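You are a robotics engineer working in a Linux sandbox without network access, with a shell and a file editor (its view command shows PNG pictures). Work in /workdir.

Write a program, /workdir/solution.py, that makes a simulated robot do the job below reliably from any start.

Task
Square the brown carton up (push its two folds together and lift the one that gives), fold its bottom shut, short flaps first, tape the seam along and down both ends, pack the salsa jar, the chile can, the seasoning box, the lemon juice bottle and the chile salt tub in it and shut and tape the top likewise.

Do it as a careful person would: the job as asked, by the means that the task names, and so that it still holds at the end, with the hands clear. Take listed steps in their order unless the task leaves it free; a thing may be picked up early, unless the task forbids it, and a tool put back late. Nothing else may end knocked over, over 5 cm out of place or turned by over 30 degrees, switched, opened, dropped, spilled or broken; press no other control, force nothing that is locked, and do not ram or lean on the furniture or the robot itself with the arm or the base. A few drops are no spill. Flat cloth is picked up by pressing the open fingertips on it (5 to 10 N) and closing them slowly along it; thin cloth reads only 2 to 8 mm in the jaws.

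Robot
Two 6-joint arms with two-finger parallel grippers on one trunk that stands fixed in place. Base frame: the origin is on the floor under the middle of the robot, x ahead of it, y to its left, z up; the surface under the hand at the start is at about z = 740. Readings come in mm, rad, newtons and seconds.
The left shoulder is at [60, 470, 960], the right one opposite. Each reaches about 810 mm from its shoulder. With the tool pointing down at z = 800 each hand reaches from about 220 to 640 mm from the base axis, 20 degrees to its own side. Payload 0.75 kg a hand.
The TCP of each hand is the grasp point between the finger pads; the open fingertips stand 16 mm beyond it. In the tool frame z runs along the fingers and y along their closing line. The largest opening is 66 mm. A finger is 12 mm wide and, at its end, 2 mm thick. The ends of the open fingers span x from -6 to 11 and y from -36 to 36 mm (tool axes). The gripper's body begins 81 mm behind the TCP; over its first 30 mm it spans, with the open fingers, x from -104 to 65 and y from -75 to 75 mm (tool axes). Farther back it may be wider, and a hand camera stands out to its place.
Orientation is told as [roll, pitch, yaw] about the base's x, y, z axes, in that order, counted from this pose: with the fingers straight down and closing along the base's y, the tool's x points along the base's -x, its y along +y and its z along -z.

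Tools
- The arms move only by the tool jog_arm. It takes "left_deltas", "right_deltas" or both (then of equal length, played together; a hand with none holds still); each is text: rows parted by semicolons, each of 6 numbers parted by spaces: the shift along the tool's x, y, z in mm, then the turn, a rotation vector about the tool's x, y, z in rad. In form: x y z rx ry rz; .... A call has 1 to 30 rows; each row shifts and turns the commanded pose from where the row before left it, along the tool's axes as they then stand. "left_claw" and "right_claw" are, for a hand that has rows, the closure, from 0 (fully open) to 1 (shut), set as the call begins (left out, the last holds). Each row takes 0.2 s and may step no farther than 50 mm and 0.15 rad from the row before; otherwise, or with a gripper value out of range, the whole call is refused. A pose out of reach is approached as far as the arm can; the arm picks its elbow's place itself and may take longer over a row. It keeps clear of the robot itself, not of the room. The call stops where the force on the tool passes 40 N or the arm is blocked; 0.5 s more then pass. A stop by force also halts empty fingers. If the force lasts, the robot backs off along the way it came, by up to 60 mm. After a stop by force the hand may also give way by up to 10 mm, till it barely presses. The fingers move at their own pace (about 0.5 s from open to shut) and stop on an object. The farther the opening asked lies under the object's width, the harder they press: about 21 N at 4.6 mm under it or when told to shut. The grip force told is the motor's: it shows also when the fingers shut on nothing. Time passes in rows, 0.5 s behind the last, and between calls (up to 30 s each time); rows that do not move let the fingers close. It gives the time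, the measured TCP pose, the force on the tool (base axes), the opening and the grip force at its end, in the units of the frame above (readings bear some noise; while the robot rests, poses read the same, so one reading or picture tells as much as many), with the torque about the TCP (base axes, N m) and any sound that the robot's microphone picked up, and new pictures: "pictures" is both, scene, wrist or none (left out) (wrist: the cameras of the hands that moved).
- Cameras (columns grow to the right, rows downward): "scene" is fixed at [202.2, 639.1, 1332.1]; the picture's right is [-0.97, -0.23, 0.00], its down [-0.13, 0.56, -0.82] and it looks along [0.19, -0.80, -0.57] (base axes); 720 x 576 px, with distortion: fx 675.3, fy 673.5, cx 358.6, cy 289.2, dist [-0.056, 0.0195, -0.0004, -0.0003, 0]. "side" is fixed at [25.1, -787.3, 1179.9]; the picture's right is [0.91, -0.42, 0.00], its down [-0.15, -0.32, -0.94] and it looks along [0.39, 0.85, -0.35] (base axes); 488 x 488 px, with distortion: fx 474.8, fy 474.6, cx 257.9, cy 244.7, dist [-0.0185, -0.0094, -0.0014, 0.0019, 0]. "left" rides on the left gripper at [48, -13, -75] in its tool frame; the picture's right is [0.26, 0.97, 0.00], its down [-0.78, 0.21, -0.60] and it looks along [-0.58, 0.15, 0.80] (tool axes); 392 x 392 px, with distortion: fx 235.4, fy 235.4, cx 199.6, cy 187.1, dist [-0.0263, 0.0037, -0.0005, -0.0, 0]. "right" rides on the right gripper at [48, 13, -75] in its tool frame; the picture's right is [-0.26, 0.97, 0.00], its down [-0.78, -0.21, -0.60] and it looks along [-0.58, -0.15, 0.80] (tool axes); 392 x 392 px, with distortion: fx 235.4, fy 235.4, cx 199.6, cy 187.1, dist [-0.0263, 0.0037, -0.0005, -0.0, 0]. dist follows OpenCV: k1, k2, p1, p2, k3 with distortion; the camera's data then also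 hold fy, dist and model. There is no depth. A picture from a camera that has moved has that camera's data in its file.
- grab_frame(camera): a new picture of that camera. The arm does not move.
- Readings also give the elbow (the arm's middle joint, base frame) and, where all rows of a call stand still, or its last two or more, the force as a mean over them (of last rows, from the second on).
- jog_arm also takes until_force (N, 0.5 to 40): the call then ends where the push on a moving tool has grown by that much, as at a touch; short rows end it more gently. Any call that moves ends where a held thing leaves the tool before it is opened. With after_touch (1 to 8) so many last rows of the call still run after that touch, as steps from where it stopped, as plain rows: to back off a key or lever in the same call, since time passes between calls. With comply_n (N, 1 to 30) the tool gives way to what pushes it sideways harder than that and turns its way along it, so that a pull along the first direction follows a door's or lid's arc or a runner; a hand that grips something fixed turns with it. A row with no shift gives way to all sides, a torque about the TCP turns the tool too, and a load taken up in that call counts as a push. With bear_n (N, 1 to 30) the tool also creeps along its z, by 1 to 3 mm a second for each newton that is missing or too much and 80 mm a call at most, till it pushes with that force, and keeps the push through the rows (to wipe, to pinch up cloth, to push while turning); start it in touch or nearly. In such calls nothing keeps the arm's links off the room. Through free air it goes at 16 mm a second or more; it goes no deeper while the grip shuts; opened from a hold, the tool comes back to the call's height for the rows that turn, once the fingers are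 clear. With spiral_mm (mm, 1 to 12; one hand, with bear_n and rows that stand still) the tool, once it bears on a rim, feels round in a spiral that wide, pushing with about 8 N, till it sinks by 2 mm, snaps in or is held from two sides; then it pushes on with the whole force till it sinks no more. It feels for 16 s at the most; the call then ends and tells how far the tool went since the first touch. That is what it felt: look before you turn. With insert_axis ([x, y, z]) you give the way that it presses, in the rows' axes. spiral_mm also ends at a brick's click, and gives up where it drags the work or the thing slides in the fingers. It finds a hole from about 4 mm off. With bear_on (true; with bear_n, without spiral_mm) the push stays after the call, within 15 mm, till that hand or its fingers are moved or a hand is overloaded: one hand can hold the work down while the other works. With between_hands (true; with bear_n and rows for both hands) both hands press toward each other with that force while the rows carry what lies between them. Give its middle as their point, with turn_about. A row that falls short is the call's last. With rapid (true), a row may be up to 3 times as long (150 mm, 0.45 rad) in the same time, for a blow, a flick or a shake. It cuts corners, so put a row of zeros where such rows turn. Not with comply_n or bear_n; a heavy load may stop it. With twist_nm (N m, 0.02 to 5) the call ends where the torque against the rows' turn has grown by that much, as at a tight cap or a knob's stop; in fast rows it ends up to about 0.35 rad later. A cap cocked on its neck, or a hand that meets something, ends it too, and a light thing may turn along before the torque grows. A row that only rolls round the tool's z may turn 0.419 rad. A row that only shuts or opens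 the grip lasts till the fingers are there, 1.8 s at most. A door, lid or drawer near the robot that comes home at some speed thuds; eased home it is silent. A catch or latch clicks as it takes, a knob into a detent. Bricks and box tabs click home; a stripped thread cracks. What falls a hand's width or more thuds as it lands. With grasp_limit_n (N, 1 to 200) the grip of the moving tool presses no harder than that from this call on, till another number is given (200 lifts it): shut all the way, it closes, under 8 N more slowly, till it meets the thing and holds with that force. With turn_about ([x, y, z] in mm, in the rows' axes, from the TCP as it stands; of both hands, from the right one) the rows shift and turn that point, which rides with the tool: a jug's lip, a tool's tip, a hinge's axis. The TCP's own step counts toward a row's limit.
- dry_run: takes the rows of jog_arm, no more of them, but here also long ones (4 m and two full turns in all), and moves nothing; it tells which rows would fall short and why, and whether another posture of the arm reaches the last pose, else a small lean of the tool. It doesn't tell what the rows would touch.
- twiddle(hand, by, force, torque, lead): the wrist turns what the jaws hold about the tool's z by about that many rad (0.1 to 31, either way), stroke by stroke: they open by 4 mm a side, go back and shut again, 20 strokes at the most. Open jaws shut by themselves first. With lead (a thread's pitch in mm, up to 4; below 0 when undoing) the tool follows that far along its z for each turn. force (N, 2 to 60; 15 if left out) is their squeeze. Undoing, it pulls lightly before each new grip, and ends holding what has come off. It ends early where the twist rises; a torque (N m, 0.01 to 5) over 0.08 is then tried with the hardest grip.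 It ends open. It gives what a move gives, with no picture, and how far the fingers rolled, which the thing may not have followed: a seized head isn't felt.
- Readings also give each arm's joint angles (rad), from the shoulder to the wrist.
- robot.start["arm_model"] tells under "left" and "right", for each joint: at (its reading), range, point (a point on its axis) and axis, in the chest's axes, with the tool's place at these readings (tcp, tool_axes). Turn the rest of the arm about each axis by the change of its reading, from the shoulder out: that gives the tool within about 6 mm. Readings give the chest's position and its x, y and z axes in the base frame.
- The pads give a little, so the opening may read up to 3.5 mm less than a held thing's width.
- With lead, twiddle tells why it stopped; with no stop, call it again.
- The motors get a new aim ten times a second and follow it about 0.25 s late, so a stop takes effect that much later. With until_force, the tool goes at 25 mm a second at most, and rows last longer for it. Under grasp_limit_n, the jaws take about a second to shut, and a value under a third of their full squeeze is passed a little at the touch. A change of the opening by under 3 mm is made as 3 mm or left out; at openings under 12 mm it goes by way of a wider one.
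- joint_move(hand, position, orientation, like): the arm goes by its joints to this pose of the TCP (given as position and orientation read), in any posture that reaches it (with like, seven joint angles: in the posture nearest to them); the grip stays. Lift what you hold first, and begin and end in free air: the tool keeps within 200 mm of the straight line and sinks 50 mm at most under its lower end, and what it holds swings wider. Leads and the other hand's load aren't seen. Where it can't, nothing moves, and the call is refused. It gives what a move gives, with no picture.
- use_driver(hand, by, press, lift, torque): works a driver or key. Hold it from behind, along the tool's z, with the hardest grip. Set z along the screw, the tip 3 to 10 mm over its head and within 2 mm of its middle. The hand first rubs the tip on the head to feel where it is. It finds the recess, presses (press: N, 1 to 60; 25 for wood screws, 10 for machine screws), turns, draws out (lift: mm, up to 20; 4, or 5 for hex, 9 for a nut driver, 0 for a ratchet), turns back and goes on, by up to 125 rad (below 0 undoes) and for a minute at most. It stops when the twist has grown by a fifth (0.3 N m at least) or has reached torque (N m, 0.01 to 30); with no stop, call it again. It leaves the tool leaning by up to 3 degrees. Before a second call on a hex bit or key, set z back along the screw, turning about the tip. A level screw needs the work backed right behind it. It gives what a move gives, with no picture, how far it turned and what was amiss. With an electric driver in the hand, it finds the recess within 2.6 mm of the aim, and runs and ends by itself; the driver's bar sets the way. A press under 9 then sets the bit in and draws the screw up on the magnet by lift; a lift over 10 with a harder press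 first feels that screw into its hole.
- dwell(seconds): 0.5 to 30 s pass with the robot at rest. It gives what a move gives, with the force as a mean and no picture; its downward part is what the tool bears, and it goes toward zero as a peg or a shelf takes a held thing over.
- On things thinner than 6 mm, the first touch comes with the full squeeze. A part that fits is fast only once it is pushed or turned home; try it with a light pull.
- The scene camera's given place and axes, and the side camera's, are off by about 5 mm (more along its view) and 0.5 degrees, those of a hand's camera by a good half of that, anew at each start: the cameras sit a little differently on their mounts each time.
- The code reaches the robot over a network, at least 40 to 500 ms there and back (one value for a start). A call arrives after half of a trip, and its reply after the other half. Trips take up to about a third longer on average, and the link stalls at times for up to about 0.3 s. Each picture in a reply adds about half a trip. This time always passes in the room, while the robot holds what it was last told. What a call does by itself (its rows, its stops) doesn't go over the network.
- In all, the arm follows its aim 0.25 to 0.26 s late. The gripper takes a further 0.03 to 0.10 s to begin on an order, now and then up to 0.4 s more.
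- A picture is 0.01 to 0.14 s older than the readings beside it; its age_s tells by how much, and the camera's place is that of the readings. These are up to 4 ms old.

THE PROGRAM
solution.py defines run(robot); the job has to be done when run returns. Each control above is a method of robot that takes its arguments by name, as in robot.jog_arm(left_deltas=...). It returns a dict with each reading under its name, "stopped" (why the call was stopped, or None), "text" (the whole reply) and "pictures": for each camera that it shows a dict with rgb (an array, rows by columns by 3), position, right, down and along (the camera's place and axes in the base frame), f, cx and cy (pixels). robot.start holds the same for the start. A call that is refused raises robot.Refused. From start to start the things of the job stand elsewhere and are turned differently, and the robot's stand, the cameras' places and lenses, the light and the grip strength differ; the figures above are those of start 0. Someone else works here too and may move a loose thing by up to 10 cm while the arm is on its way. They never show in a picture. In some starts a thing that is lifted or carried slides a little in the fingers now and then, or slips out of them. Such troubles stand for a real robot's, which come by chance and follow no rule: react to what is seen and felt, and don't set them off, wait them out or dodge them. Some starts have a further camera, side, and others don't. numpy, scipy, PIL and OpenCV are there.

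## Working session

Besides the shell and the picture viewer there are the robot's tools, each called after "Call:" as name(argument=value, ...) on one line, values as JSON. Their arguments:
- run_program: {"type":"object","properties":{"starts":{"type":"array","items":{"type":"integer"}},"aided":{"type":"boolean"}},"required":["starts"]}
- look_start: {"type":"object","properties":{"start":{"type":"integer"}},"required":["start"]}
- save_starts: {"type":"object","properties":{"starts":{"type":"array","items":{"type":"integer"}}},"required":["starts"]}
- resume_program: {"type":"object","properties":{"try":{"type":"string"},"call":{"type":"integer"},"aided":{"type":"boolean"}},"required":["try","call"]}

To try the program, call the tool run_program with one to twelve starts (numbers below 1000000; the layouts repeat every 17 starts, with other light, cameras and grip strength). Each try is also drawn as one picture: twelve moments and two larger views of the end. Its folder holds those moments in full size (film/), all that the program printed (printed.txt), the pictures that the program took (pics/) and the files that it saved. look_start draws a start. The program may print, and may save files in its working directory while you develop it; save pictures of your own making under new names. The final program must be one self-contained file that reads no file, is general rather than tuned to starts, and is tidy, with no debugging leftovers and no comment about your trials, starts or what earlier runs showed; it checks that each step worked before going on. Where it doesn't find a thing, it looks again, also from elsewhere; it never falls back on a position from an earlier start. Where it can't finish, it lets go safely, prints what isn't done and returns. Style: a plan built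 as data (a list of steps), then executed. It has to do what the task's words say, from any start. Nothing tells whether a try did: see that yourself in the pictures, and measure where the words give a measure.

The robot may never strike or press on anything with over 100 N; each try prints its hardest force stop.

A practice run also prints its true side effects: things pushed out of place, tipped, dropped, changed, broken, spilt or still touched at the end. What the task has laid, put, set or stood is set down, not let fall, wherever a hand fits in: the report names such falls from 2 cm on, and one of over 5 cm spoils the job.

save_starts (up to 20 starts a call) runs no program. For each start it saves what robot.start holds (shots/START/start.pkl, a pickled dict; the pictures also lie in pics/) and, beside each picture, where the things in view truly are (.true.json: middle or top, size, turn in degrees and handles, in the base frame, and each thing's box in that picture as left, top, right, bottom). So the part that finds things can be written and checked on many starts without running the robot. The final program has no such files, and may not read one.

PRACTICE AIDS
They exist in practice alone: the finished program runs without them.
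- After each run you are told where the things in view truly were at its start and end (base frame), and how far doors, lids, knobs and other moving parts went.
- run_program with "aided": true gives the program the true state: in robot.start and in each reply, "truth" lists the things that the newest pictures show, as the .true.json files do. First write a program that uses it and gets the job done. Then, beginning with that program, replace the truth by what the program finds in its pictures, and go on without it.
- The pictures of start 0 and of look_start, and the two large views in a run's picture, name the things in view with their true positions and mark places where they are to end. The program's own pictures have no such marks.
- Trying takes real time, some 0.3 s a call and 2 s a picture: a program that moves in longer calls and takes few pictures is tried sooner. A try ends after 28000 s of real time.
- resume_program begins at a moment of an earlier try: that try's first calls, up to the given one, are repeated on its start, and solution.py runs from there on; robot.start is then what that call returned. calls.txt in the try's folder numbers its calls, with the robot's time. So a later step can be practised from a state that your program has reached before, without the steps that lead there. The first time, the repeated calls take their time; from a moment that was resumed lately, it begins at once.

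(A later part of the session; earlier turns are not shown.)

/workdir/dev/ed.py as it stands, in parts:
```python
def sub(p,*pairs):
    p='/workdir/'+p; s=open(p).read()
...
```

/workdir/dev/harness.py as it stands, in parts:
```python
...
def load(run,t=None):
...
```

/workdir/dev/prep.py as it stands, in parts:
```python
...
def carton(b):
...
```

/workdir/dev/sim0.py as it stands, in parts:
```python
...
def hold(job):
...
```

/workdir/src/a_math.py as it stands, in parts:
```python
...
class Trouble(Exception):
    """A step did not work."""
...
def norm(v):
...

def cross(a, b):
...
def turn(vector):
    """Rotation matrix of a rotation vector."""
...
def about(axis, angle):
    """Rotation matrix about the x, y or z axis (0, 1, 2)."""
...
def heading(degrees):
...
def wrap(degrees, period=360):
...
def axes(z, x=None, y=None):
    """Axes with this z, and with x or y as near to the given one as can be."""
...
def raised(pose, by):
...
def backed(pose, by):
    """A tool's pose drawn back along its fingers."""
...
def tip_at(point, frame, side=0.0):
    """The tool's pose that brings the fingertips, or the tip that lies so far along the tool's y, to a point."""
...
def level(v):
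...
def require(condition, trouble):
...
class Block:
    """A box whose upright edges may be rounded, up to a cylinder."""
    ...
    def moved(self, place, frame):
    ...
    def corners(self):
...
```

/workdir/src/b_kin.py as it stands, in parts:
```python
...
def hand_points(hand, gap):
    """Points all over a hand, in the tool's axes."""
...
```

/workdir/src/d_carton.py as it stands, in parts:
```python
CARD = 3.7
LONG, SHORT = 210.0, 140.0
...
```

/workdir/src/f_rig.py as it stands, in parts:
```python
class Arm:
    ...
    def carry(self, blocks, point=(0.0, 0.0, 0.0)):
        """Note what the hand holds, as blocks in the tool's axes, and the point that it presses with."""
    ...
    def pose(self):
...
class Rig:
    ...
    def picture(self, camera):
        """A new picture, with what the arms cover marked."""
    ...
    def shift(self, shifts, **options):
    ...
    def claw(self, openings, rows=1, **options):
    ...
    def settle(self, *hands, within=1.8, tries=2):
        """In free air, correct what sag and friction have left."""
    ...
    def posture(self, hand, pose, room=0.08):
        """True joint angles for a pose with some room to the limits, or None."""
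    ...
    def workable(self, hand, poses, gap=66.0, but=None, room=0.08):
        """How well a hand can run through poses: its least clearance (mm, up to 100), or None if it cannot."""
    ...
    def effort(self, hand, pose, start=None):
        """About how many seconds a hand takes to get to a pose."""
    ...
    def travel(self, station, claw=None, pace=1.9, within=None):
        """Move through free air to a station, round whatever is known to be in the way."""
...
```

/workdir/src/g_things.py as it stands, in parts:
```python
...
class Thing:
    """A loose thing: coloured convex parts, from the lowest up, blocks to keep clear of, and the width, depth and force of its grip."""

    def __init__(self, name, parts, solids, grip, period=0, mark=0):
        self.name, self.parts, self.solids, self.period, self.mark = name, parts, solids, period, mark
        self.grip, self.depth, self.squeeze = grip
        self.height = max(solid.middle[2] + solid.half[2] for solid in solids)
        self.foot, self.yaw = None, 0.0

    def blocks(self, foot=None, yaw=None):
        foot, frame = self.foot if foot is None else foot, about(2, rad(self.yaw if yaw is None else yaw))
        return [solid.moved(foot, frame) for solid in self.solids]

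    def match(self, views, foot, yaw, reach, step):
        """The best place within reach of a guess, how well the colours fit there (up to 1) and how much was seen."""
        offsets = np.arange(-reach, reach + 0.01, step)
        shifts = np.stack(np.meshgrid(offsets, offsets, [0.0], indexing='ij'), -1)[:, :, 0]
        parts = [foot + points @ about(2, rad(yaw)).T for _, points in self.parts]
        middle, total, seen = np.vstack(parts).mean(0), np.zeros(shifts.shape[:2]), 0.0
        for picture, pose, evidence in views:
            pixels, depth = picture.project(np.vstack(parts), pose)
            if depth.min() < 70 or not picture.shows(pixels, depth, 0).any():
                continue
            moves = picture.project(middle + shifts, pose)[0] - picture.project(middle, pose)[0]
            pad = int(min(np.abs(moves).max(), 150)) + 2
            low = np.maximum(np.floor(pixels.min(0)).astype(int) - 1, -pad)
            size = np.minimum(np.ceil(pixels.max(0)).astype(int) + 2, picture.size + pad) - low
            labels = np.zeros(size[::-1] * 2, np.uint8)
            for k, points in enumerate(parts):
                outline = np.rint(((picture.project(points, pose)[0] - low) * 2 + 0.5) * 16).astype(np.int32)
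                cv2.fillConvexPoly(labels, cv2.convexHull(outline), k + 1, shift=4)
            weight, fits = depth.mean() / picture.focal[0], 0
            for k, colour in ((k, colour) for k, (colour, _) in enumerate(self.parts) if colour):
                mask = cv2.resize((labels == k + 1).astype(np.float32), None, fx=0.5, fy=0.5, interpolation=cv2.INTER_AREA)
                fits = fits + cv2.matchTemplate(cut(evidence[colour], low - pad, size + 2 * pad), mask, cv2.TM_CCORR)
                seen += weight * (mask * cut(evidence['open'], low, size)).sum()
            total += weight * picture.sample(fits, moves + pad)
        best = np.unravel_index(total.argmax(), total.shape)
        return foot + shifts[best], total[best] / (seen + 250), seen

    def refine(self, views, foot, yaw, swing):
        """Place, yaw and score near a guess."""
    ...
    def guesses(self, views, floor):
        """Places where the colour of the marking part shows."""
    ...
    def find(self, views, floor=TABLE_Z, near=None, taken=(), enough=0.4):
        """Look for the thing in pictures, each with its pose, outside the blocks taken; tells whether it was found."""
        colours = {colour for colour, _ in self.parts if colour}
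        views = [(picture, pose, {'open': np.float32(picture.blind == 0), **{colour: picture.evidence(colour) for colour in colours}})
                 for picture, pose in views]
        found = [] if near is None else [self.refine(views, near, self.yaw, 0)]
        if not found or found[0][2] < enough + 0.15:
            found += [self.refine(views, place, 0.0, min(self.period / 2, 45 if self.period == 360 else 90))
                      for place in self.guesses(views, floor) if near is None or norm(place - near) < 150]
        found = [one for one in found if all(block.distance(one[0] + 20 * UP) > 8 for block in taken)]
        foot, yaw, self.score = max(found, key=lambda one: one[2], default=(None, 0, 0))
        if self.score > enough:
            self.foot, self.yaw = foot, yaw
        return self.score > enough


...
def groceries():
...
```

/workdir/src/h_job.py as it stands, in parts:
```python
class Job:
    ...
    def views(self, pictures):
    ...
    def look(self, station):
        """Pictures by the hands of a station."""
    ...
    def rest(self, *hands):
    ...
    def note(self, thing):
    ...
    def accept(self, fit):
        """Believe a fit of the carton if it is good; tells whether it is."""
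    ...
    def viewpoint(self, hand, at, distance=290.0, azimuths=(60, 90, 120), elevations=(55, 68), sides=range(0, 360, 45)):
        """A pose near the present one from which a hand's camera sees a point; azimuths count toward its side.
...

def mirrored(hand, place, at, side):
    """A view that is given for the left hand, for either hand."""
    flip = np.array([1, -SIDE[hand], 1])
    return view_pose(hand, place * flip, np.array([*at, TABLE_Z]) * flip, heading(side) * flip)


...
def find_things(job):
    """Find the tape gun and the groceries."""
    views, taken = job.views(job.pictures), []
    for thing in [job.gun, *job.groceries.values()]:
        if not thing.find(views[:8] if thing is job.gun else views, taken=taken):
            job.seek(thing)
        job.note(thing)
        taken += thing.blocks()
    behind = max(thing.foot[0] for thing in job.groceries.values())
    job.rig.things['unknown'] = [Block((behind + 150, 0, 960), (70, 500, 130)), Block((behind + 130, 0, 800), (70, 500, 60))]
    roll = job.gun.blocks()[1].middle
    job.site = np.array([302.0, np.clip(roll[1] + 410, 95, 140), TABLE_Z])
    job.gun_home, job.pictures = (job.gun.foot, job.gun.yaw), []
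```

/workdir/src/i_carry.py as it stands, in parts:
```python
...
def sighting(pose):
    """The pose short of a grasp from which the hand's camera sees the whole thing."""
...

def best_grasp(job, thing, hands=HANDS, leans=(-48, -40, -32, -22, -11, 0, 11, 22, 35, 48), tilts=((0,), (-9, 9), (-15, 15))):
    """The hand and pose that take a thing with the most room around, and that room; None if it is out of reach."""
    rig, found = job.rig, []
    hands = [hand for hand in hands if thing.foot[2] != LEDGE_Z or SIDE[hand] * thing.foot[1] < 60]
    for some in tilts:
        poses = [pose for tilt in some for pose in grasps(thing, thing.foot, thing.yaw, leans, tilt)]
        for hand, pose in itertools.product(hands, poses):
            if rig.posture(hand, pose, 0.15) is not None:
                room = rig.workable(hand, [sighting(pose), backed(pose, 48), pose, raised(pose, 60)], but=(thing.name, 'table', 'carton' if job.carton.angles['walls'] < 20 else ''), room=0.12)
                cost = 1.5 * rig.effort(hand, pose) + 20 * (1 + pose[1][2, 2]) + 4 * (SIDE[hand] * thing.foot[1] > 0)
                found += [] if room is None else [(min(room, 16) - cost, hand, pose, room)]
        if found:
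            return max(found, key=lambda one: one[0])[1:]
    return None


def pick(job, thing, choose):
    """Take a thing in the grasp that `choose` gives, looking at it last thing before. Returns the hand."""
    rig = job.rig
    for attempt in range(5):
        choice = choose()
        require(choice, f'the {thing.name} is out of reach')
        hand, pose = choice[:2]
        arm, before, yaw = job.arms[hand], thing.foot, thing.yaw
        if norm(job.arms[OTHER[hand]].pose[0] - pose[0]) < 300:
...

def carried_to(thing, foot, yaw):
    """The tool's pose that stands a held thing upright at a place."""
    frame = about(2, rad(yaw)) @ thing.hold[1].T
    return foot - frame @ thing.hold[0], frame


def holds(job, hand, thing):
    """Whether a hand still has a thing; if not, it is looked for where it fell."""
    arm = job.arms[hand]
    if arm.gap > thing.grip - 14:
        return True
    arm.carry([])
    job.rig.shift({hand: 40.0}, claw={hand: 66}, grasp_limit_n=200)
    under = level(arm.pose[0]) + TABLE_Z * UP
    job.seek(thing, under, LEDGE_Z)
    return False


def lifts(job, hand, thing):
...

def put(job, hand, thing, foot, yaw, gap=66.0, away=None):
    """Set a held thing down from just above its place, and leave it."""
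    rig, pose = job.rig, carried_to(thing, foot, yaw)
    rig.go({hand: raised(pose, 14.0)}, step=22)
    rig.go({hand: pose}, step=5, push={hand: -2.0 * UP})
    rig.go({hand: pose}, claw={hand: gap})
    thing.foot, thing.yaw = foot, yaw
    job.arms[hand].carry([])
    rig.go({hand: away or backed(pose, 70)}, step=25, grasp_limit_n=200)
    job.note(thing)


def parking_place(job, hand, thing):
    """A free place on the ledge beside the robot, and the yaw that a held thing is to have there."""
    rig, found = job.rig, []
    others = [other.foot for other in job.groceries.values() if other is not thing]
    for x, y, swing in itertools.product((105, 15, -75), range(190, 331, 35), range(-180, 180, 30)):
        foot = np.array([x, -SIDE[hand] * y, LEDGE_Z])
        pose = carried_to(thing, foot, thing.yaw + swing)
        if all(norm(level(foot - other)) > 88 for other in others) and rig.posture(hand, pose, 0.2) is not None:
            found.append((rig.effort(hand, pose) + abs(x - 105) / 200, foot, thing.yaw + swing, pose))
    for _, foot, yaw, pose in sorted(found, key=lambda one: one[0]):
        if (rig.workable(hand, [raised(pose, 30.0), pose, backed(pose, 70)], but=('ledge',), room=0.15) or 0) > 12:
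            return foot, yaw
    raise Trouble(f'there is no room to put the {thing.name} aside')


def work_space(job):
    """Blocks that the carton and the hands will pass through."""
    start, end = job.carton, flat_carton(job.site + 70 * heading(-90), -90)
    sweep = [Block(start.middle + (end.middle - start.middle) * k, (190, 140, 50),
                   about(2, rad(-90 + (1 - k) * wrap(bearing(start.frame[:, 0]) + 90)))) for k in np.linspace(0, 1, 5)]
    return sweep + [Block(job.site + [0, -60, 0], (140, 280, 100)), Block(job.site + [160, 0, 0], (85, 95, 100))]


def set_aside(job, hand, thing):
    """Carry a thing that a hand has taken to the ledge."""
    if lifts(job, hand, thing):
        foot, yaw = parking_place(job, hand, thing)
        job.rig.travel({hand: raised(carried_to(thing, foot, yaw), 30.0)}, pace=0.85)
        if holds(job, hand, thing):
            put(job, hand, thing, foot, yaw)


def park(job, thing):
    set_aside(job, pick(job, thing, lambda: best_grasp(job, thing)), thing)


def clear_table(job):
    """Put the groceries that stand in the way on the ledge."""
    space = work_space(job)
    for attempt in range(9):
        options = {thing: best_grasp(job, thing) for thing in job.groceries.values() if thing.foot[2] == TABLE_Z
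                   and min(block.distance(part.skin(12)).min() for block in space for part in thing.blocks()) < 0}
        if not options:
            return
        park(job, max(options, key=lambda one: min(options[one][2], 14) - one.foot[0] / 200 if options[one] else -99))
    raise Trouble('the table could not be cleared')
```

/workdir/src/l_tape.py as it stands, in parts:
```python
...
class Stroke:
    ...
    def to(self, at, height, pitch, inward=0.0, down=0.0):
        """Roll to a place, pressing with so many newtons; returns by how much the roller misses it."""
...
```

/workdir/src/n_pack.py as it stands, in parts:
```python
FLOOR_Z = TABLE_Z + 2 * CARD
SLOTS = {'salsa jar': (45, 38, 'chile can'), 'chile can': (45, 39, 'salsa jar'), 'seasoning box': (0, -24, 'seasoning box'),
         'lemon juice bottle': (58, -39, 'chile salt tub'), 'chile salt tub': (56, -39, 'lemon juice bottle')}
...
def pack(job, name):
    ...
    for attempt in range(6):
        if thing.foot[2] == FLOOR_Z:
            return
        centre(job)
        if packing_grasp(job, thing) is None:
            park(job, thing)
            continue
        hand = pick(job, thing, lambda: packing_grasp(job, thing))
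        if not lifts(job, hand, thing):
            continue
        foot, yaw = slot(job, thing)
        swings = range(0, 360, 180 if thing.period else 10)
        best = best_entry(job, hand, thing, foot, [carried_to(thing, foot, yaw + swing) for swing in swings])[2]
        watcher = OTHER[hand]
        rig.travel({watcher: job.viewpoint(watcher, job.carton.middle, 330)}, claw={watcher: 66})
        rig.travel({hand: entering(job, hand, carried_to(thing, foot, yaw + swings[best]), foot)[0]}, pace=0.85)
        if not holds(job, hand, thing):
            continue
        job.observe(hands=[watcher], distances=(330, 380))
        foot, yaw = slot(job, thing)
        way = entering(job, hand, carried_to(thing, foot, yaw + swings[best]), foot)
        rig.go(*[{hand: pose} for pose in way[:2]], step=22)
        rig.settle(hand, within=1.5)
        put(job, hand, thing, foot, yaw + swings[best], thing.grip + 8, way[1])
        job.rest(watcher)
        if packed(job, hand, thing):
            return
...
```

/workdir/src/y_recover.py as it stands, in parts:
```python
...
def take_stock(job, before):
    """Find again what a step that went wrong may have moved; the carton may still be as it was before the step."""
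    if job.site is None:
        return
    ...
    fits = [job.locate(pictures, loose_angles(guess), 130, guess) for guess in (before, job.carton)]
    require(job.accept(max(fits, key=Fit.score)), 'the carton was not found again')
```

```bash
cd /workdir && cat dev/fk.py dev/ed.py; sed -n 55,75p src/b_kin.py; sed -n 1,45p src/j_square.py; grep -n "seek\|\.period\|\.height" src/*.py | grep -v "^src/g_\|^src/i_carry"
```

```text
"""kinematic stand-in for checking reach and routes"""
import sys; sys.path.insert(0,'/workdir/dev')
from harness import *
class Fake:
    fake=1
    class Refused(Exception): pass
    def __init__(s,n,job=None):
        s.start=pickle.load(open(f'/workdir/shots/{n%17}/start.pkl','rb')); s.r=dict(s.start); s.K={h:Linkage(h,s.start) for h in HANDS}
        s.q={h:np.array(s.r[h+'_joint angles'])[Linkage.JOINTS] for h in HANDS}; s.sag=np.array([0,-15,-7,0,0,0])/1e3
        if job:
            s.job=job; s.q={h:a.read for h,a in job[0].arms.items()}
            for h,a in job[0].arms.items(): s.r[h+'_joint angles']=list(np.insert(a.read,2,0)); s.r[h+'_finger_gap']=a.gap; a.told=a.read+s.sag
            s.start=dict(s.r)
    def jog_arm(s,**k):
        for h in HANDS:
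            if h+'_deltas' in k:
                q=s.q[h]+s.sag; P=s.K[h].pose(q); rows=k[h+'_deltas'].split(';'); m=3 if k.get('rapid') else 1
                for row in rows:
                    v=np.array(row.split(),float); assert norm(v[:3])<=50*m and norm(v[3:])<=.15*m; P=shifted(P,v); q=s.K[h].nearest(P,q)
                s.q[h]=q-s.sag; s.r[h+'_joint angles']=list(np.insert(s.q[h],2,0))
                if h+'_claw' in k: s.r[h+'_finger_gap']=66*(1-k[h+'_claw'])
        s.r['time_s']+=.2*len(rows)+.7; return dict(s.r)
    def joint_move(s,**k): return dict(s.r)
    def dwell(s,seconds): s.r['time_s']+=seconds; return dict(s.r)
    def grab_frame(s,camera): s.r['time_s']+=.4; return dict(pictures=s.r['pictures'])
def sub(p,*pairs):
    p='/workdir/'+p; s=open(p).read()
    for a,b in pairs:
        assert s.count(a)==1,(p,a,s.count(a)); s=s.replace(a,b)
    open(p,'w').write(s)

    def jacobian(self, q, point):
        """How a point given in the tool's axes moves with each joint (mm per rad)."""
        places = [place + frame @ point for place, frame in map(self.pose, [q, *(q + np.eye(6) * 1e-5)])]
        return (np.array(places[1:]) - places[0]).T / 1e-5


def finger_points(gap, side, backs=(0, 60, 85), across=(-1, 1)):
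    """Points that span one finger, in the tool's axes."""
    return np.array([(x * min(6 + 0.38 * back, 28), side * (gap / 2 + y), 16 - back) for back in backs for x in across
                     for y in (0.1 * min(back, 60), 2 + 0.42 * min(back, 60))])


PALM = {hand: [Block((0, 0, -80.5), (22, 75, 11.5)), Block((54.5, 13 * SIDE[hand], -77.5), (10.5, 10, 11.5)),
               Block((-67, 0, -109), (45, 33, 20)), Block((0, 0, -161), (35, 32, 69))] for hand in HANDS}
PALM_POINTS = {hand: np.vstack([block.skin(16) for block in PALM[hand]]) for hand in HANDS}


def hand_points(hand, gap):
    """Points all over a hand, in the tool's axes."""
    return np.vstack([finger_points(gap, side, range(0, 85, 7), (-1, 0, 1)) for side in (-1, 1)] + [PALM_POINTS[hand]])
def front_wall(carton):
    """The middle of the lying carton's lowest wall, on the table, and the ways to its right fold and its far flaps."""
    along = unit(level(carton.frame[:, 0]))
    return level(carton.plates()[0][0]) + TABLE_Z * UP, along, cross(UP, along)


def leaning(toward, lean, x):
    """Tool axes whose fingers point down and so many degrees toward a side."""
    return axes(mix(-UP, toward, lean), x=x)


def pressing(middle, along, height):
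    """Both hands' shut fingertips on the flat carton, where it lies on the table."""
    return {hand: tip_at(middle + at * along + height * UP, leaning(-SIDE[hand] * along, 16, -cross(UP, along)))
            for hand, at in (('left', -70), ('right', 90))}


def straighten(job):
    """Slide the flat carton, under two fingertips, to where both hands can work on it."""
    rig = job.rig
    for attempt in range(6):
        job.observe(reach=12)
        middle, along, _ = front_wall(job.carton)
        swing = wrap(-90 - bearing(along))
        if abs(middle[0] - job.site[0] - 3) < 9 + attempt and abs(middle[1] - job.site[1]) < 18 and abs(swing) < 4 + attempt:
            return
        rig.travel(pressing(middle, along, 40), claw=dict.fromkeys(HANDS, 0))
        down = dict.fromkeys(HANDS, -7.0 * UP)
        rig.go(pressing(middle, along, 12), step=10, push=down)
        grip = {hand: job.arms[hand].tip() for hand in HANDS}
        way = [pressing(middle + (job.site - middle) * k, heading(bearing(along) + swing * k), 10) for k in (0.33, 0.67, 1)]
        rig.go(*[{hand: raised(pose, grip[hand][2] - TABLE_Z - 11.5) for hand, pose in station.items()} for station in way],
               step=14, swing=0.07, push=down)
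        rig.shift({hand: 0.8 * level(arm.target[0] - arm.pose[0]) for hand, arm in job.arms.items()}, step=8, push=down)
        tips = {hand: job.arms[hand].tip() for hand in HANDS}
        rig.go({hand: raised(job.arms[hand].pose, 2.0) for hand in HANDS})
        rig.shift(dict.fromkeys(HANDS, 50.0))
        turned = wrap(bearing(tips['right'] - tips['left']) - bearing(grip['right'] - grip['left']))
        centre = sum(tips.values()) / 2 + about(2, rad(turned)) @ (job.carton.middle - sum(grip.values()) / 2)
        job.believe(flat_carton(centre, bearing(along) + turned))
    raise Trouble('the flat carton could not be slid into place')


def hold_lower_flap(job):
    """Press the left fingertips on the narrow strip by which the lower far flap sticks out under the upper one."""
src/h_job.py:77:    def seek(self, thing, near=None, floor=TABLE_Z):
src/h_job.py:157:            job.seek(thing)
src/l_tape.py:100:        job.seek(gun, foot)
src/n_pack.py:94:        swings = range(0, 360, 180 if thing.period else 10)
src/y_recover.py:55:            job.seek(thing, thing.foot, thing.foot[2])
```

```bash
cd /workdir && sed -n 1,60p src/d_carton.py; cat src/l_tape.py
```

```text
CARD = 3.7
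LONG, SHORT = 210.0, 140.0
WALLS = ('front', 'right', 'back', 'left')
FLAPS = [f'{wall} {end}' for end in ('bottom', 'top') for wall in WALLS]
LEDGE_PLATE = (LEDGE.middle[None], LEDGE.frame[None], LEDGE.half[None])


class Carton:
    """The carton as twelve plates.

    Its own axes: x along the front wall to the right, y toward the top flaps, z from the front wall to the back.
    Its origin is the middle of the tube. Angles are in degrees: 'walls' is 90 when squared, a flap 90 when shut.
    """

    def __init__(self, middle, frame, angles):
        self.middle, self.frame, self.angles = np.array(middle, float), frame, {**dict.fromkeys(FLAPS, 0.0), **angles}

    def changed(self, changes):
        """The carton with 'x', 'y', 'z', 'roll', 'pitch', 'yaw' (base axes) or its angles changed by so much."""
        angles = {name: angle + changes.get(name, 0.0) for name, angle in self.angles.items()}
        x, _, z = self.frame.T
        shear = (mix(x, z, angles['walls']) - mix(x, z, self.angles['walls'])) * SHORT / 2
        shift, swing = ([changes.get(name, 0.0) for name in names] for names in ('xyz', ('roll', 'pitch', 'yaw')))
        return Carton(self.middle + shift + shear, turn(rad(swing)) @ self.frame, angles)

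    def set(self, angles):
        return self.changed({name: angle - self.angles[name] for name, angle in angles.items()})

    def blocks(self):
        return [Block(middle, half, frame) for middle, frame, half in zip(*self.plates())]

    def plates(self):
        """Middles, axes (along the hinge, away from it, outward) and half sizes of walls and flaps."""
        x, y, z = self.frame.T
        slant = mix(x, z, self.angles['walls'])
        middles, frames, halves = [], [], []
        for along, length, offset in ((x, LONG, -slant * SHORT / 2), (slant, SHORT, x * LONG / 2),
                                      (-x, LONG, slant * SHORT / 2), (-slant, SHORT, -x * LONG / 2)):
            out = -cross(along, y)
            middles.append(self.middle + offset + out * CARD / 2)
            frames.append(np.column_stack([along, y, out]))
            halves.append((length / 2, 53.0 if length == LONG else 49.0, CARD / 2))
        for k, name in enumerate(FLAPS):
            along, _, out = frames[k % 4].T
            way = y if k >= 4 else -y
            angle = self.angles[name]
            away = mix(way, -out, angle)
            middles.append(middles[k % 4] + way * halves[k % 4][1] + away * 35.5)
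            frames.append(np.column_stack([along, away, mix(out, way, angle)]))
            halves.append((halves[k % 4][0] - 3.0, 35.0, CARD / 2))
        return np.array(middles), np.array(frames), np.array(halves)


def flat_carton(middle, yaw):
    along = heading(yaw)
    height = TABLE_Z + CARD + SHORT / 2 * np.sin(rad(2.0))
    return Carton(level(middle) + height * UP, axes(UP, x=along), {'walls': 2.0})


def hidden(points, eye, plates, shrink=0.4):
GUN_GRIP, GUN_ROLLER = np.array([-93.8, -16.9, 29.0]), np.array([141.5, -50.5, 29.0])
GUN_ROLL, GUN_SEAT = (36.0, 8.5), np.array([3.0, 3.0, 15.0, 0.0, 0.0, 0.0])
GUN_IN_LINE = np.array([[0.0, 0.0, -1.0], [0.0, 1.0, 0.0], [1.0, 0.0, 0.0]])


def gun_grasp(gun):
    frame = about(2, rad(gun.yaw))
    return gun.foot + frame @ GUN_GRIP + 6 * UP, axes(-UP, x=-frame[:, 0])


def gun_hold(pivot, rock, slip, twist=0.0, x=0.0, y=0.0):
    """The gun's origin and axes in the tool's, when it has swung, rocked and slid so far from lying along the fingers."""
    frame = about(1, rad(pivot)) @ about(0, rad(rock)) @ about(2, rad(twist)) @ GUN_IN_LINE
    return np.array([x, y, 8.0]) - frame @ (GUN_GRIP + [8 - slip, 0, 0]), frame


def carry_gun(job, values):
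    job.gun.seat, job.gun.hold = np.array(values, float), gun_hold(*values)
    origin, frame = job.gun.hold
    job.arms['right'].carry([solid.moved(origin, frame) for solid in job.gun.solids], origin + frame @ GUN_ROLLER)


def measure_gun(job, pictures):
    """See from its red and orange parts how the gun sits in the fingers."""
    place, frame = job.arms['right'].pose
    parts = [('red', Block((-65, -17, 29), (40, 9, 14)).corners()), ('orange', lathe((54, 5), (54, 53), at=GUN_ROLL)),
             ('orange', np.vstack([lathe((12, 5), (12, 53), at=GUN_ROLLER[:2]), [(108, -10, 5), (108, -10, 53)]])),
             ('red', lathe((38, 54), at=GUN_ROLL))]
    views = []
    for picture, pose in job.views(pictures):
        shares = {colour: picture.share(colour) for colour in ('red', 'orange')}
        other = (1 - np.maximum(*shares.values())) * (picture.blind == 0)
        facing = (pose[0] - place) @ frame @ job.gun.hold[1][:, 2] > 60
        views.append((picture, pose, parts[:3 + int(facing)], {colour: row_sums(share - other) for colour, share in shares.items()}))

    def misfit(values):
        origin, axes_in_tool = gun_hold(*values)
        total = 25 * np.sum(((values - GUN_SEAT) / [12, 6, 14, 2, 4, 3]) ** 2)
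        for picture, pose, shown, sums in views:
            for colour, points in shown:
                pixels = picture.project(place + (origin + points @ axes_in_tool.T) @ frame.T, pose)[0]
                total -= sum_within(sums[colour], pixels)
        return total

    best = job.gun.seat
    for size in (6.0, 2.0):
        found = minimize(misfit, best, method='Nelder-Mead', options={
            'initial_simplex': best + np.vstack([np.zeros(6), size * np.eye(6)]), 'xatol': 0.1, 'fatol': 2, 'maxfev': 400})
        best = found.x
    carry_gun(job, best)
    return -found.fun / len(views)


def sight_gun(job):
    """Hold the gun over the carton and look at both."""
    rig = job.rig
    rig.travel(rolling(job, 75, 70, 45), pace=0.8)
    place, frame = job.arms['right'].pose
    at = place + frame @ (job.gun.hold[0] + job.gun.hold[1] @ [*GUN_ROLL, 29])
    pictures = job.look({'left': job.viewpoint('left', at, 350, (108, 120), (25, 37), (150, 180, 210))})
    pictures += job.look({'left': job.viewpoint('left', at + (job.carton.middle - at) / 5, 330, (58, 68), (25, 37), range(120, 300, 30))})
    score = measure_gun(job, pictures)
    require(score > 300, 'the tape gun is not in the hand')
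    job.accept(job.locate(pictures, {}, 12))


def take_gun(job):
    """Take the lying gun by its handle, raise it about its nose, and let it swing down in line with the fingers."""
    rig, gun = job.rig, job.gun
    pick(job, gun, lambda: ('right', gun_grasp(gun)))
    (place, frame), ahead = job.arms['right'].target, heading(gun.yaw)
    job.arms['right'].carry([])
    rig.go(*[{'right': (place + 246 * (ahead + mix(-ahead, UP, angle)) - angle / 2 * ahead, frame)} for angle in (15, 30, 45, 62)], step=15)
    rig.shift({'right': 85 * UP - 10 * ahead}, step=15)
    rig.claw({'right': 0}, rows=6, grasp_limit_n=13)
    rig.claw({'right': 0}, rows=3, grasp_limit_n=200)
    require(job.arms['right'].gap > 12, 'the tape gun is not in the hand')
    carry_gun(job, GUN_SEAT)


def lay_gun(job):
    """Set the gun's nose on the table where it lay, and let it turn in the fingers till it lies there again."""
    rig, gun = job.rig, job.gun
    foot, yaw = job.gun_home
    grip, nose, flat = GUN_GRIP + [8 - gun.seat[2], 0, 0], np.array([153.0, 0.0, 4.0]), about(2, rad(yaw))

    def laying(slope, lean, height=0.0):
        place = foot + flat @ (nose + about(1, rad(slope)) @ (grip - nose)) + height * UP
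        return {'right': backed((place, axes(mix(-UP, flat[:, 0], lean), y=flat[:, 1])), 8)}

    rig.travel(laying(66, 26, 35), pace=0.8)
    rig.go(laying(66, 26, 8), laying(60, 26), laying(52, 24), step=8)
    rig.go(laying(40, 18), laying(28, 10), laying(16, 3), laying(7, 0), step=16, claw={'right': 0}, grasp_limit_n=15)
    rig.go(laying(0, 0), step=8)
    rig.claw({'right': 66}, grasp_limit_n=200)
    job.arms['right'].carry([])
    gun.foot, gun.yaw = foot, yaw
    rig.shift({'right': 80.0})
    if not gun.find(job.views([rig.picture('right')]), near=foot):
        job.seek(gun, foot)
    job.note(gun)


def rolling(job, at, height, pitch, across=0.0):
    """The tool's pose that has the gun's roller so far along the seam and so high over it, the handle leading."""
    middle, along, far = standing(job.carton)
    frame = axes(far, x=mix(-UP, -along, pitch)) @ job.gun.hold[1].T
    return {'right': (middle + at * along + across * far + (55 + height) * UP - frame @ job.arms['right'].point, frame)}


class Stroke:
    """The gun's roller on its way over the carton; places are along the seam, over the top and across the seam."""
    TOP, WALL = 12.0, 121.0

    def __init__(self, job, across):
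        self.job, self.rig, self.arm = job, job.rig, job.arms['right']
        middle, along, far = standing(job.carton)
        self.origin, self.ways = middle + 55 * UP, np.array([along, UP, far])
        self.across, self.bias = across, np.zeros(3)

    def to(self, at, height, pitch, inward=0.0, down=0.0):
        """Roll to a place, pressing with so many newtons; returns by how much the roller misses it."""
        aim = np.array([at, height, self.across]) + self.bias
        self.rig.go(rolling(self.job, *aim[:2], pitch, aim[2]), step=6, swing=0.07,
                    push={'right': -inward * self.ways[0] - down * UP})
        place, frame = self.arm.pose
        reached = self.ways @ (place + frame @ self.arm.point - self.origin)
        self.bias[2] = np.clip(self.bias[2] - 0.5 * (reached[2] - self.across), -10, 10)
        return reached - aim

    def on_top(self, at, pitch):
        miss = self.to(at, self.TOP, pitch, down=8)[1]
        self.bias[1] = np.clip(self.bias[1] + 0.6 * miss, -5, 6)

    def on_wall(self, height):
        miss = self.to(self.WALL - 8, height, 66, inward=8)[0] - 8
        self.bias[0] = np.clip(self.bias[0] + 0.8 * miss, -12, 10)

    def rock(self, angle):
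        """Note that the gun has rocked to one end of its play in the fingers."""
        self.job.gun.seat[1] = angle
        carry_gun(self.job, self.job.gun.seat)


def run_tape(job, across):
    """Lay a strip from the middle of the seam to its right end and down the wall, and cut it on the blade."""
    rig, stroke = job.rig, Stroke(job, across)
    stroke.rock(-1.0)
    rig.go(rolling(job, -24, 44, 40), step=20)
    rig.settle('right')
    for at, pitch in ((-24, 40), (-21, 40), (15, 40), (60, 42), (100, 44)):
        stroke.on_top(at, pitch)
    stroke.bias[1] = 0
    stroke.rock(3.5)
    for at, height, pitch in ((96, 15, 48), (134, 13, 60), (134, -22, 66)):
        stroke.to(at, height, pitch)
    stroke.rock(7.8)
    for height in (-31, -35, -50):
        stroke.on_wall(height)
    stroke.to(stroke.WALL - 3, -48, 48, inward=4)
    stroke.to(stroke.WALL - 2, -44, 29, inward=3)
    rig.go(rolling(job, 145, -40, 30), rolling(job, 155, 70, 40), step=12)


def taped(job, pictures):
    """Whether pictures show tape on both long flaps from the middle to the right end, and on the wall under it."""
    middle, along, far = standing(job.carton)
    spots = [(middle + at * along + 57 * UP, UP) for at in range(0, 100, 12)]
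    spots += [(middle + 109 * along + height * UP, along) for height in (40, 30, 20)]
    gains = []
    for (spot, face), side in itertools.product(spots, (-1, 1)):
        found = []
        for picture, pose in job.views(pictures):
            pixels, depth = picture.project(spot + side * np.outer([9, 13, 40, 52], far), pose)
            if picture.shows(pixels, depth).all() and unit(pose[0] - spot) @ face > 0.3:
                warmth = picture.sample(picture.tones, pixels[None])[0][:, 1:].sum(1)
                found.append(warmth[:2].mean() - warmth[2:].mean())
        gains.append(max(found, default=np.nan))
    return np.nanmin(gains) > 0.3 and np.isfinite(gains[-6:]).sum() > 2


def tape_half(job):
    """Hold the long flaps shut and tape them from the middle to the right end and down the wall."""
    rig, flaps = job.rig, list(long_flaps(job.carton).values())
    for across in (0, 0, -6, 6):
        centre(job)
        take_gun(job)
        sight_gun(job)
        hold_shut(job)
        run_tape(job, across)
        rig.shift({'left': 60.0})
        lay_gun(job)
        end = job.carton.middle + 70 * standing(job.carton)[1] + 30 * UP
        pictures = job.look({hand: job.viewpoint(hand, job.carton.middle) for hand in HANDS})
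        pictures += job.look({'right': job.viewpoint('right', end, 270, (75, 90, 105), (32, 42))})
        if job.accept(job.locate(pictures, {}, 24)) and taped(job, pictures):
            job.taped_end = right_end(job.carton)
            return
        job.observe(dict.fromkeys(flaps, (30, 92)))
        if min(job.carton.angles[flap] for flap in flaps) < 40:
            fold_long_flaps(job)
    raise Trouble('the tape does not take')
```

```bash
cd /workdir && cat > /tmp/feas.py <<'E'
exec(open('/workdir/dev/fk.py').read())
job,k,T=load('110_start5',40); rig=job.rig
rig.things={'ledge':[LEDGE]}
def low(hand,pose,gap=66): return (pose[0]+hand_points(hand,gap)@pose[1].T)[:,2].min()
def ok(hand,poses,floor,gap=66,m=2.5): return all(rig.posture(hand,p,.1) is not None for p in poses) and min(low(hand,p,gap) for p in poses)>floor+m and (rig.workable(hand,poses,but=(),room=.1) or 0)>2
r,h=21,82
for x,y,fl in [(250,0,740),(250,200,740),(350,0,740),(350,250,740),(450,0,740),(450,150,740),(520,0,740),(520,250,740),(100,250,833),(0,250,833)]:
    o=''
    for yaw in range(0,360,30):
        top=heading(yaw); best=-99
        for lean in (45,35,25,15,0,-15,-30):
            if any(ok(hd,[sighting(p),backed(p,48),p,raised(p,60)],fl) for hd in HANDS for s in(1,-1) for p in [(np.array([x,y,fl+r+2.]),axes(mix(-UP,-top,lean),y=s*cross(UP,top)))]): best=lean; break
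        o+='%4d'%best
    o+='  | box '
    for yaw in range(0,360,30):
        u=heading(yaw); w=cross(UP,u); n=0; piv=np.array([x,y,fl])+38*u
        for hd in HANDS:
          for s in (1,-1):
            for lean in (0,20,-20):
                ps=[]
                for th in (0,25,50,74):
                    R=turn(rad(th)*w); c=R@mix(u,UP,12); mid=piv+R@(-44*u+27*UP)
                    ps.append(tip_at(mid,axes(mix(R@mix(-UP,u,12),w,lean),y=s*c)))
                if ok(hd,[sighting(ps[0])]+ps+[backed(ps[-1],50)],fl): n+=1
        o+='%2d'%n
    print('%4d %4d'%(x,y),o)
E
timeout 300 python3 /tmp/feas.py
```

```text
 250    0   35  45  45  45   0  15   0  15   0  45  45  45  | box  0 0 1 1 0 0 0 0 0 1 1 0
 250  200   45  45  45  45   0   0   0  15   0  45  45  45  | box  0 1 2 2 0 0 0 0 0 0 0 0
 350    0   15  35  45  45  25  45  45  45  35  45  45  35  | box  0 1 1 0 0 0 0 0 0 0 1 1
 350  250   45  45  45  45  45  15  45  45  45  45  45  35  | box  0 1 2 2 1 0 0 1 2 0 0 0
 450    0  -15 -15 -15  45  45  45  45  45  45  45 -15 -15  | box  0 0 1 0 0 1 0 1 0 0 1 0
 450  150   25  35  45  45  45  45  45  45  45  25  15  15  | box  0 0 2 1 1 2 1 2 1 0 0 0
 520    0  -99 -30 -30  45  45  45 -99  45  45 -99 -30 -30  | box  0 0 0 0 0 0 0 0 0 0 0 0
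 520  250   15  25  45  45  45  45  45  45  45  35  15  15  | box  0 0 1 2 1 2 1 2 2 0 0 0
 100  250   45  45  45  35  35  45  45  45  45  45  45  45  | box  3 3 2 0 0 2 3 3 4 2 2 5
   0  250   45  45  35  35  45  45  45  45  45  45  45  45  | box  3 2 1 0 0 2 3 4 2 2 4 3
```

```bash
cd /workdir && cat > /tmp/e.py <<'E'
exec(open('/workdir/dev/ed.py').read())
sub('src/g_things.py',
("""    \"\"\"A loose thing: coloured convex parts, from the lowest up, blocks to keep clear of, and the width, depth and force of its grip.\"\"\"

    def __init__(self, name, parts, solids, grip, period=0, mark=0):
        self.name, self.parts, self.solids, self.period, self.mark = name, parts, solids, period, mark
        self.grip, self.depth, self.squeeze = grip
        self.height = max(solid.middle[2] + solid.half[2] for solid in solids)
        self.foot, self.yaw = None, 0.0
""","""    \"\"\"A loose thing: coloured convex parts, blocks to keep clear of, and the width, depth and force of its grip.

    It looks the same after a turn by its period (0 if it is round); the part with the number `mark` gives it away.
    \"\"\"

    def __init__(self, name, parts, solids, grip, period=0, mark=0):
        self.name, self.parts, self.solids, self.period, self.mark = name, parts, solids, period, mark
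        self.grip, self.depth, self.squeeze = grip
        self.height = max(solid.corners()[:, 2].max() for solid in solids)
        self.foot, self.yaw, self.score, self.hold = None, 0.0, 0.0, None

    def toppling(self):
        \"\"\"The shift and turn that lay the thing on its side, its top toward its y.\"\"\"
        half = self.solids[0].half
        return half[1] * UP - half[2] * heading(90), about(0, rad(-90))

    def fallen(self):
        \"\"\"The same thing, lying on its side.\"\"\"
        (place, frame), solid = self.toppling(), self.solids[0]
        return Thing(self.name, [(colour, place + points @ frame.T) for colour, points in self.parts],
                     [solid.moved(place, frame)], (2 * solid.half[1], 0, self.squeeze), 90 if self.period else 360)
"""),
("""            for k, points in enumerate(parts):
""","""            for k, points in sorted(enumerate(parts), key=lambda part: -norm(part[1].mean(0) - pose[0])):
"""),
("""            found += [self.refine(views, place, 0.0, min(self.period / 2, 45 if self.period == 360 else 90))
                      for place in self.guesses(views, floor) if near is None or norm(place - near) < 150]""",
"""            found += [self.refine(views, place, 0.0, self.period / 2)
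                      for place in self.guesses(views, floor) if near is None or norm(place - near) < 150]"""))
s=open('/workdir/src/h_job.py').read(); a=s.index('    def seek('); b=s.index('def mirrored')
s=s[:a]+'''    def floor_under(self, place):
        """The height of what a thing would rest on at a place."""
        along, up, across = np.abs((level(place) + self.carton.middle[2] * UP - self.carton.middle) @ self.carton.frame)
        if place[0] < LEDGE.middle[0] + LEDGE.half[0] + 8:
            return LEDGE_Z
        if self.carton.angles['walls'] < 20 and along < 175 and up < 120:
            return TABLE_Z + 10
        return FLOOR_Z if self.carton.frame[2, 1] > 0.5 and along < LONG / 2 and across < SHORT / 2 else TABLE_Z

    def likeliest(self, shapes, pictures, floors, taken, enough):
        """Of the shapes that a thing may have, the one that fits some pictures best, or None."""
        found = [(shape.score, shape, shape.foot, shape.yaw) for shape in shapes for floor in floors
                 if shape.find(self.views(pictures), floor, taken=taken, enough=enough)
                 and abs(self.floor_under(shape.foot) - floor) < 20]
        if not found:
            return None
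        _, shape, shape.foot, shape.yaw = max(found, key=lambda one: one[0])
        return shape

    def sights(self, at, *azimuths, elevations=(55, 68)):
        """Pictures of a place by the nearer hand, one from each of some sides that it can get to."""
        hand, pictures = 'left' if at[1] > -20 else 'right', []
        self.rest(OTHER[hand])
        for azimuth in azimuths:
            with contextlib.suppress(Trouble):
                pictures += self.look({hand: self.viewpoint(hand, at, 290, (azimuth - 30, azimuth, azimuth + 30), elevations)})
        return pictures

    def seek(self, shapes, near=None):
        """Look for a thing from ever more places, and then closely; returns which of some shapes it has."""
        name = shapes[0].name
        taken = [block for other in [self.gun, *self.groceries.values()] if other.name != name
                 for block in self.rig.things.get(other.name, [])]
        spots = [(430, 200), (560, 200), (280, 280), (100, 260), (430, -150), (560, -150), (300, -330), (100, -260), self.carton.middle[:2]]
        for at in ([] if near is None else [near]) + [np.array([*spot, self.floor_under([*spot, 0])]) for spot in spots]:
            pictures = self.sights(at, 90) + [self.rig.picture(camera) for camera in self.rig.fixed_cameras]
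            shape = self.likeliest(shapes, pictures, (TABLE_Z, LEDGE_Z), taken, 0.25)
            if shape:
                foot, floor = shape.foot, self.floor_under(shape.foot)
                inside = floor == FLOOR_Z
                pictures = self.sights(foot + 30 * UP, 40, 140, elevations=(72, 82) if inside else (50, 62))
                shape = self.likeliest(shapes, pictures, [floor], taken, 0.3 if inside else 0.45)
                if shape:
                    self.note(shape)
                    return shape
                taken.append(Block(foot, (20, 20, 50)))
        raise Trouble(f'the {name} was not found')


'''+s[b:]
s=s.replace("            job.seek(thing)\n","            job.seek([thing])\n")
open('/workdir/src/h_job.py','w').write(s)
sub('src/n_pack.py',("FLOOR_Z = TABLE_Z + 2 * CARD\n",""),
("""        if not lifts(job, hand, thing):
            continue
""","""        lift(job, hand, thing)
"""),
("""        if not holds(job, hand, thing):
            continue
""","""        check_hold(job, hand, thing)
"""))
sub('src/d_carton.py',("LONG, SHORT = 210.0, 140.0\n","LONG, SHORT = 210.0, 140.0\nFLOOR_Z = TABLE_Z + 2 * CARD\n"))
sub('src/l_tape.py',("job.seek(gun, foot)","job.seek([gun], foot)"))
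sub('src/y_recover.py',("            job.seek(thing, thing.foot, thing.foot[2])\n","            lost.append(thing)\n"),
("""    for thing in [job.gun, *job.groceries.values()]:
        if thing.name not in job.rig.things:
            lost.append(thing)
""",""),
("""    require(job.accept(max(fits, key=Fit.score)), 'the carton was not found again')
""","""    require(job.accept(max(fits, key=Fit.score)), 'the carton was not found again')
    for thing in [job.gun, *job.groceries.values()]:
        if thing.name not in job.rig.things:
            find_again(job, thing)
"""))
s=open('/workdir/src/i_carry.py').read(); a=s.index('def pick('); b=s.index('def carried_to')
s=s[:a]+'''def sighted(job, thing, hand, pose):
    """Look at a thing last thing before a grasp. Gives the grasp corrected, or None if the thing is not as it was."""
    before, yaw = thing.foot, thing.yaw
    if norm(job.arms[OTHER[hand]].pose[0] - pose[0]) < 300:
        job.rest(OTHER[hand])
    if not thing.find(job.views(job.look({hand: sighting(pose)})), before[2], near=before):
        return None
    job.note(thing)
    swing = wrap(thing.yaw - yaw, thing.period or 360)
    if norm(thing.foot - before) > 12 or abs(swing) > 12:
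        return None
    return thing.foot + about(2, rad(swing)) @ (pose[0] - before), about(2, rad(swing)) @ pose[1]


def gripped(job, thing, hand, pose):
    """Close a hand on a thing; tells whether it holds it."""
    rig, arm = job.rig, job.arms[hand]
    rig.go({hand: backed(pose, 48)})
    rig.settle(hand, within=1.5)
    rig.go({hand: pose}, step=14)
    rig.claw({hand: 0}, rows=3, grasp_limit_n=thing.squeeze)
    if abs(arm.gap - thing.grip + 2) > 7:
        rig.go({hand: pose}, {hand: pose}, {hand: backed(pose, 90)}, claw={hand: 66})
        return False
    place, frame = arm.pose
    frame = axes(cross(frame[:, 0], cross(UP, frame[:, 0]) * np.sign(frame[:, 1] @ cross(UP, frame[:, 0]))), x=frame[:, 0])
    thing.hold = (thing.foot - place) @ frame, frame.T @ about(2, rad(thing.yaw))
    arm.carry([solid.moved(*thing.hold) for solid in thing.solids])
    del rig.things[thing.name]
    return True


def pick(job, thing, choose):
    """Take a thing in the grasp that `choose` gives. Returns the hand."""
    for attempt in range(5):
        choice = choose()
        require(choice, f'the {thing.name} is out of reach')
        pose = sighted(job, thing, *choice[:2])
        if pose and gripped(job, thing, choice[0], pose):
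            return choice[0]
        if pose or thing.score < 0.55:
            find_again(job, thing)
    raise Trouble(f'the {thing.name} could not be taken')


'''+s[b:]
a=s.index('def holds('); b=s.index('def put(')
s=s[:a]+'''def check_hold(job, hand, thing):
    """Make sure that a hand still has a thing; one that has slipped out is taken to be under the hand."""
    arm = job.arms[hand]
    if arm.gap < thing.grip - 14:
        thing.foot = level(arm.pose[0]) + job.floor_under(arm.pose[0]) * UP
        arm.carry([])
        raise Trouble(f'the {thing.name} has slipped out of the hand')


def lift(job, hand, thing):
    job.rig.shift({hand: 30.0}, step=12)
    check_hold(job, hand, thing)


def lowest(hand, pose, way=UP):
    """How low an open hand reaches, or how far against some other way."""
    return ((pose[0] + hand_points(hand, 66.0) @ pose[1].T) @ way).min()


'''+s[b:]
a=s.index('def parking_place('); b=s.index('def work_space(')
s=s[:a]+'''def parking_place(job, hand, thing):
    """A free place on the ledge beside the robot and the yaw that a held thing is to have there, or None."""
    rig, found = job.rig, []
    others = [other.foot for other in job.groceries.values() if other.name != thing.name]
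    for x, y, swing in itertools.product((105, 15, -75), range(190, 331, 35), range(-180, 180, 30)):
        foot = np.array([x, -SIDE[hand] * y, LEDGE_Z])
        pose = carried_to(thing, foot, thing.yaw + swing)
        if all(norm(level(foot - other)) > 88 for other in others) and rig.posture(hand, pose, 0.2) is not None:
            found.append((rig.effort(hand, pose) + abs(x - 105) / 200, foot, thing.yaw + swing, pose))
    for _, foot, yaw, pose in sorted(found, key=lambda one: one[0]):
        room = rig.workable(hand, [raised(pose, 30.0), pose, backed(pose, 70)], but=('ledge',), room=0.15)
        if (room or 0) > 12 and lowest(hand, pose) > LEDGE_Z + 1:
            return foot, yaw
    return None


'''+s[b:]
a=s.index('def set_aside('); b=s.index('def park(')
s=s[:a]+'''def set_aside(job, hand, *shapes):
    """Carry a thing that a hand has taken to the ledge, and leave it in the first of some shapes for which there is room."""
    lift(job, hand, shapes[0])
    for shape in shapes:
        place = parking_place(job, hand, shape)
        if place:
            job.rig.travel({hand: raised(carried_to(shape, *place), 30.0)}, pace=0.85)
            check_hold(job, hand, shapes[0])
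            put(job, hand, shape, *place)
            shapes[0].foot = shape.foot
            return
    raise Trouble(f'there is no room to put the {shapes[0].name} aside')


'''+s[b:]
s=s.replace("if thing.foot[2] == TABLE_Z\n","if thing.foot[2] < LEDGE_Z\n")
s=s.replace('''but=(thing.name, 'table', 'carton' if job.carton.angles['walls'] < 20 else ''), room=0.12)''','''but=beside(job, thing), room=0.12)''')
s=s.replace('''def best_grasp(''','''def beside(job, thing):
    """What a hand that takes a thing need not keep clear of."""
    return thing.name, 'table', 'carton' if job.carton.angles['walls'] < 20 else 'table'


def best_grasp(''')
open('/workdir/src/i_carry.py','w').write(s)
open('/workdir/src/i_fallen.py','w').write('''def room_for(job, hand, lying, poses):
    """The room that a hand has on its way through poses close above a lying thing; -99 if it cannot go there."""
    if job.rig.posture(hand, poses[1], 0.1) is None or min(lowest(hand, pose) for pose in poses) < lying.foot[2] + 2:
        return -99.0
    return job.rig.workable(hand, poses, but=(*beside(job, lying), 'ledge' if lying.foot[2] == LEDGE_Z else 'table'), room=0.1) or -99.0


def turn_upright(job, thing, lying):
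    """Take a round thing that lies by its sides and stand it on the ledge, or else lay it there for a better grasp."""
    top, (shift, frame), found = heading(lying.yaw + 90), thing.toppling(), []
    middle = lying.foot + (lying.height / 2 + 2) * UP + 5 * top
    for hand, lean, side in itertools.product(HANDS, (50, 42, 34, 26, 15, 0, -15, -30), (-1, 1)):
        pose = middle, axes(mix(-UP, -top, lean), y=side * cross(UP, top))
        room = room_for(job, hand, lying, [sighting(pose), backed(pose, 48), pose, raised(pose, 60)])
        stands = lowest(hand, pose, top) > lying.foot @ top - thing.height / 2 + 4
        found.append((min(room, 12) - 60 * (room < 2) + 20 * stands - abs(lean - 42) / 10, room, hand, pose))
    _, room, hand, pose = max(found, key=lambda one: one[0])
    require(room > 1, f'the fallen {thing.name} is out of reach')
    pose = sighted(job, lying, hand, pose)
    if pose and gripped(job, lying, hand, pose):
        thing.hold = lying.hold[0] + lying.hold[1] @ shift, lying.hold[1] @ frame
        set_aside(job, hand, thing, lying)


def tipping(edge, toward, side, lean, angle):
    """Open jaws with one fingertip on the side of a flat box and one on its top, when it has rolled so far about its far edge."""
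    axis = cross(UP, toward)
    roll = turn(rad(angle) * axis)
    return tip_at(edge + roll @ (27 * UP - 45 * toward), axes(mix(roll @ mix(-UP, toward, 12), axis, lean), y=side * roll @ mix(toward, UP, 12)))


def tip_up(job, thing, lying):
    """Roll a box that lies flat, too wide for the jaws, onto its narrow side."""
    rig, found = job.rig, []

    def way(quarter, side, lean):
        toward = heading(lying.yaw + quarter)
        poses = [tipping(lying.foot + 42 * toward, toward, side, lean, angle) for angle in (0, 18, 36, 54, 72)]
        start = [raised(poses[0], up * UP - 12 * toward) for up in (45, 6)]
        return [sighting(start[1]), *start, raised(poses[0], 6.0), *poses, backed(poses[-1], 60)]

    for hand, *style in itertools.product(HANDS, range(0, 360, 90), (-1, 1), (0, -12, 12, -24, 24)):
        room = room_for(job, hand, lying, way(*style))
        found.append((min(room, 12) - 60 * (room < 2) - abs(style[2]) / 3, room, hand, style))
    _, room, hand, style = max(found, key=lambda one: one[0])
    require(room > 1, f'the fallen {thing.name} is out of reach')
    if sighted(job, lying, hand, raised(way(*style)[2], 0.0)):
        stations, down = [{hand: pose} for pose in way(*style)], {hand: -7.0 * UP}
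        rig.go(stations[1])
        rig.settle(hand, within=1.5)
        rig.go(*stations[2:4], step=8)
        rig.go(stations[4], step=3, push=down)
        rig.claw({hand: 0}, rows=3, grasp_limit_n=5)
        rig.go(*stations[5:9], step=6, swing=0.08, push=down)
        rig.go(stations[8], claw={hand: 66}, grasp_limit_n=200)
        rig.go(stations[9], step=8)


def find_again(job, thing):
    """Look for a thing, first where it was last, and stand it up if it has fallen over."""
    for attempt in range(6):
        found = job.seek([thing] if thing is job.gun else [thing, thing.fallen()], thing.foot)
        if found is thing:
            return
        thing.foot = found.foot
        (tip_up if thing.period else turn_upright)(job, thing, found)
    del job.rig.things[thing.name]
    raise Trouble(f'the {thing.name} could not be stood up')
''')
E
python3 /tmp/e.py && grep -n "holds(\|lifts(" src/*.py; cat dev/build.py; sed -n 1,30p dev/try.py
```

```text
import glob
def text(): return '\n\n'.join(open(f).read() for f in sorted(glob.glob('/workdir/src/*.py')))
if __name__=='__main__': open('/workdir/solution.py','w').write(text())
"""kinematic dry run of solution.py from a saved job: python3 dev/try.py RUN [TIME]"""
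exec(open('/workdir/dev/fk.py').read())
sys.path.insert(0,'/workdir'); os.chdir('/tmp')
run=sys.argv[1]; J=load(run,float(sys.argv[2]) if len(sys.argv)>2 else None); n=int(glob.glob(f'/workdir/runs/{run}*')[0].split('start')[1])
import solution
B.Job.observe=lambda s,*a,**k:types.SimpleNamespace(pictures=[]); B.taped=lambda *a:True; B.Thing.find=lambda *a,**k:True; B.measure_gun=lambda *a:1999; solution.gun_st=lambda *a:0
B.Job.locate=lambda s,*a,**k:types.SimpleNamespace(score=lambda:1,counts=np.ones(1)*999,carton=s.carton)
_j=Fake.jog_arm
def jog(s,**k):
    g={h:s.r[h+'_finger_gap'] for h in HANDS}; _j(s,**k); job=J[0]
    for h in HANDS:
        if k.get(h+'_claw')==1:
            a=job.arms[h]
            if a.cargo or k.get('grasp_limit_n') in(13,15,200): s.r[h+'_finger_gap']=g[h]
            for t in [job.gun,*job.groceries.values()]:
                if t.name in job.rig.things and min(b.distance(a.target[0]) for b in t.blocks())<3: s.r[h+'_finger_gap']=t.grip
    return dict(s.r)
Fake.jog_arm=jog
solution.run(Fake(n,J))
```

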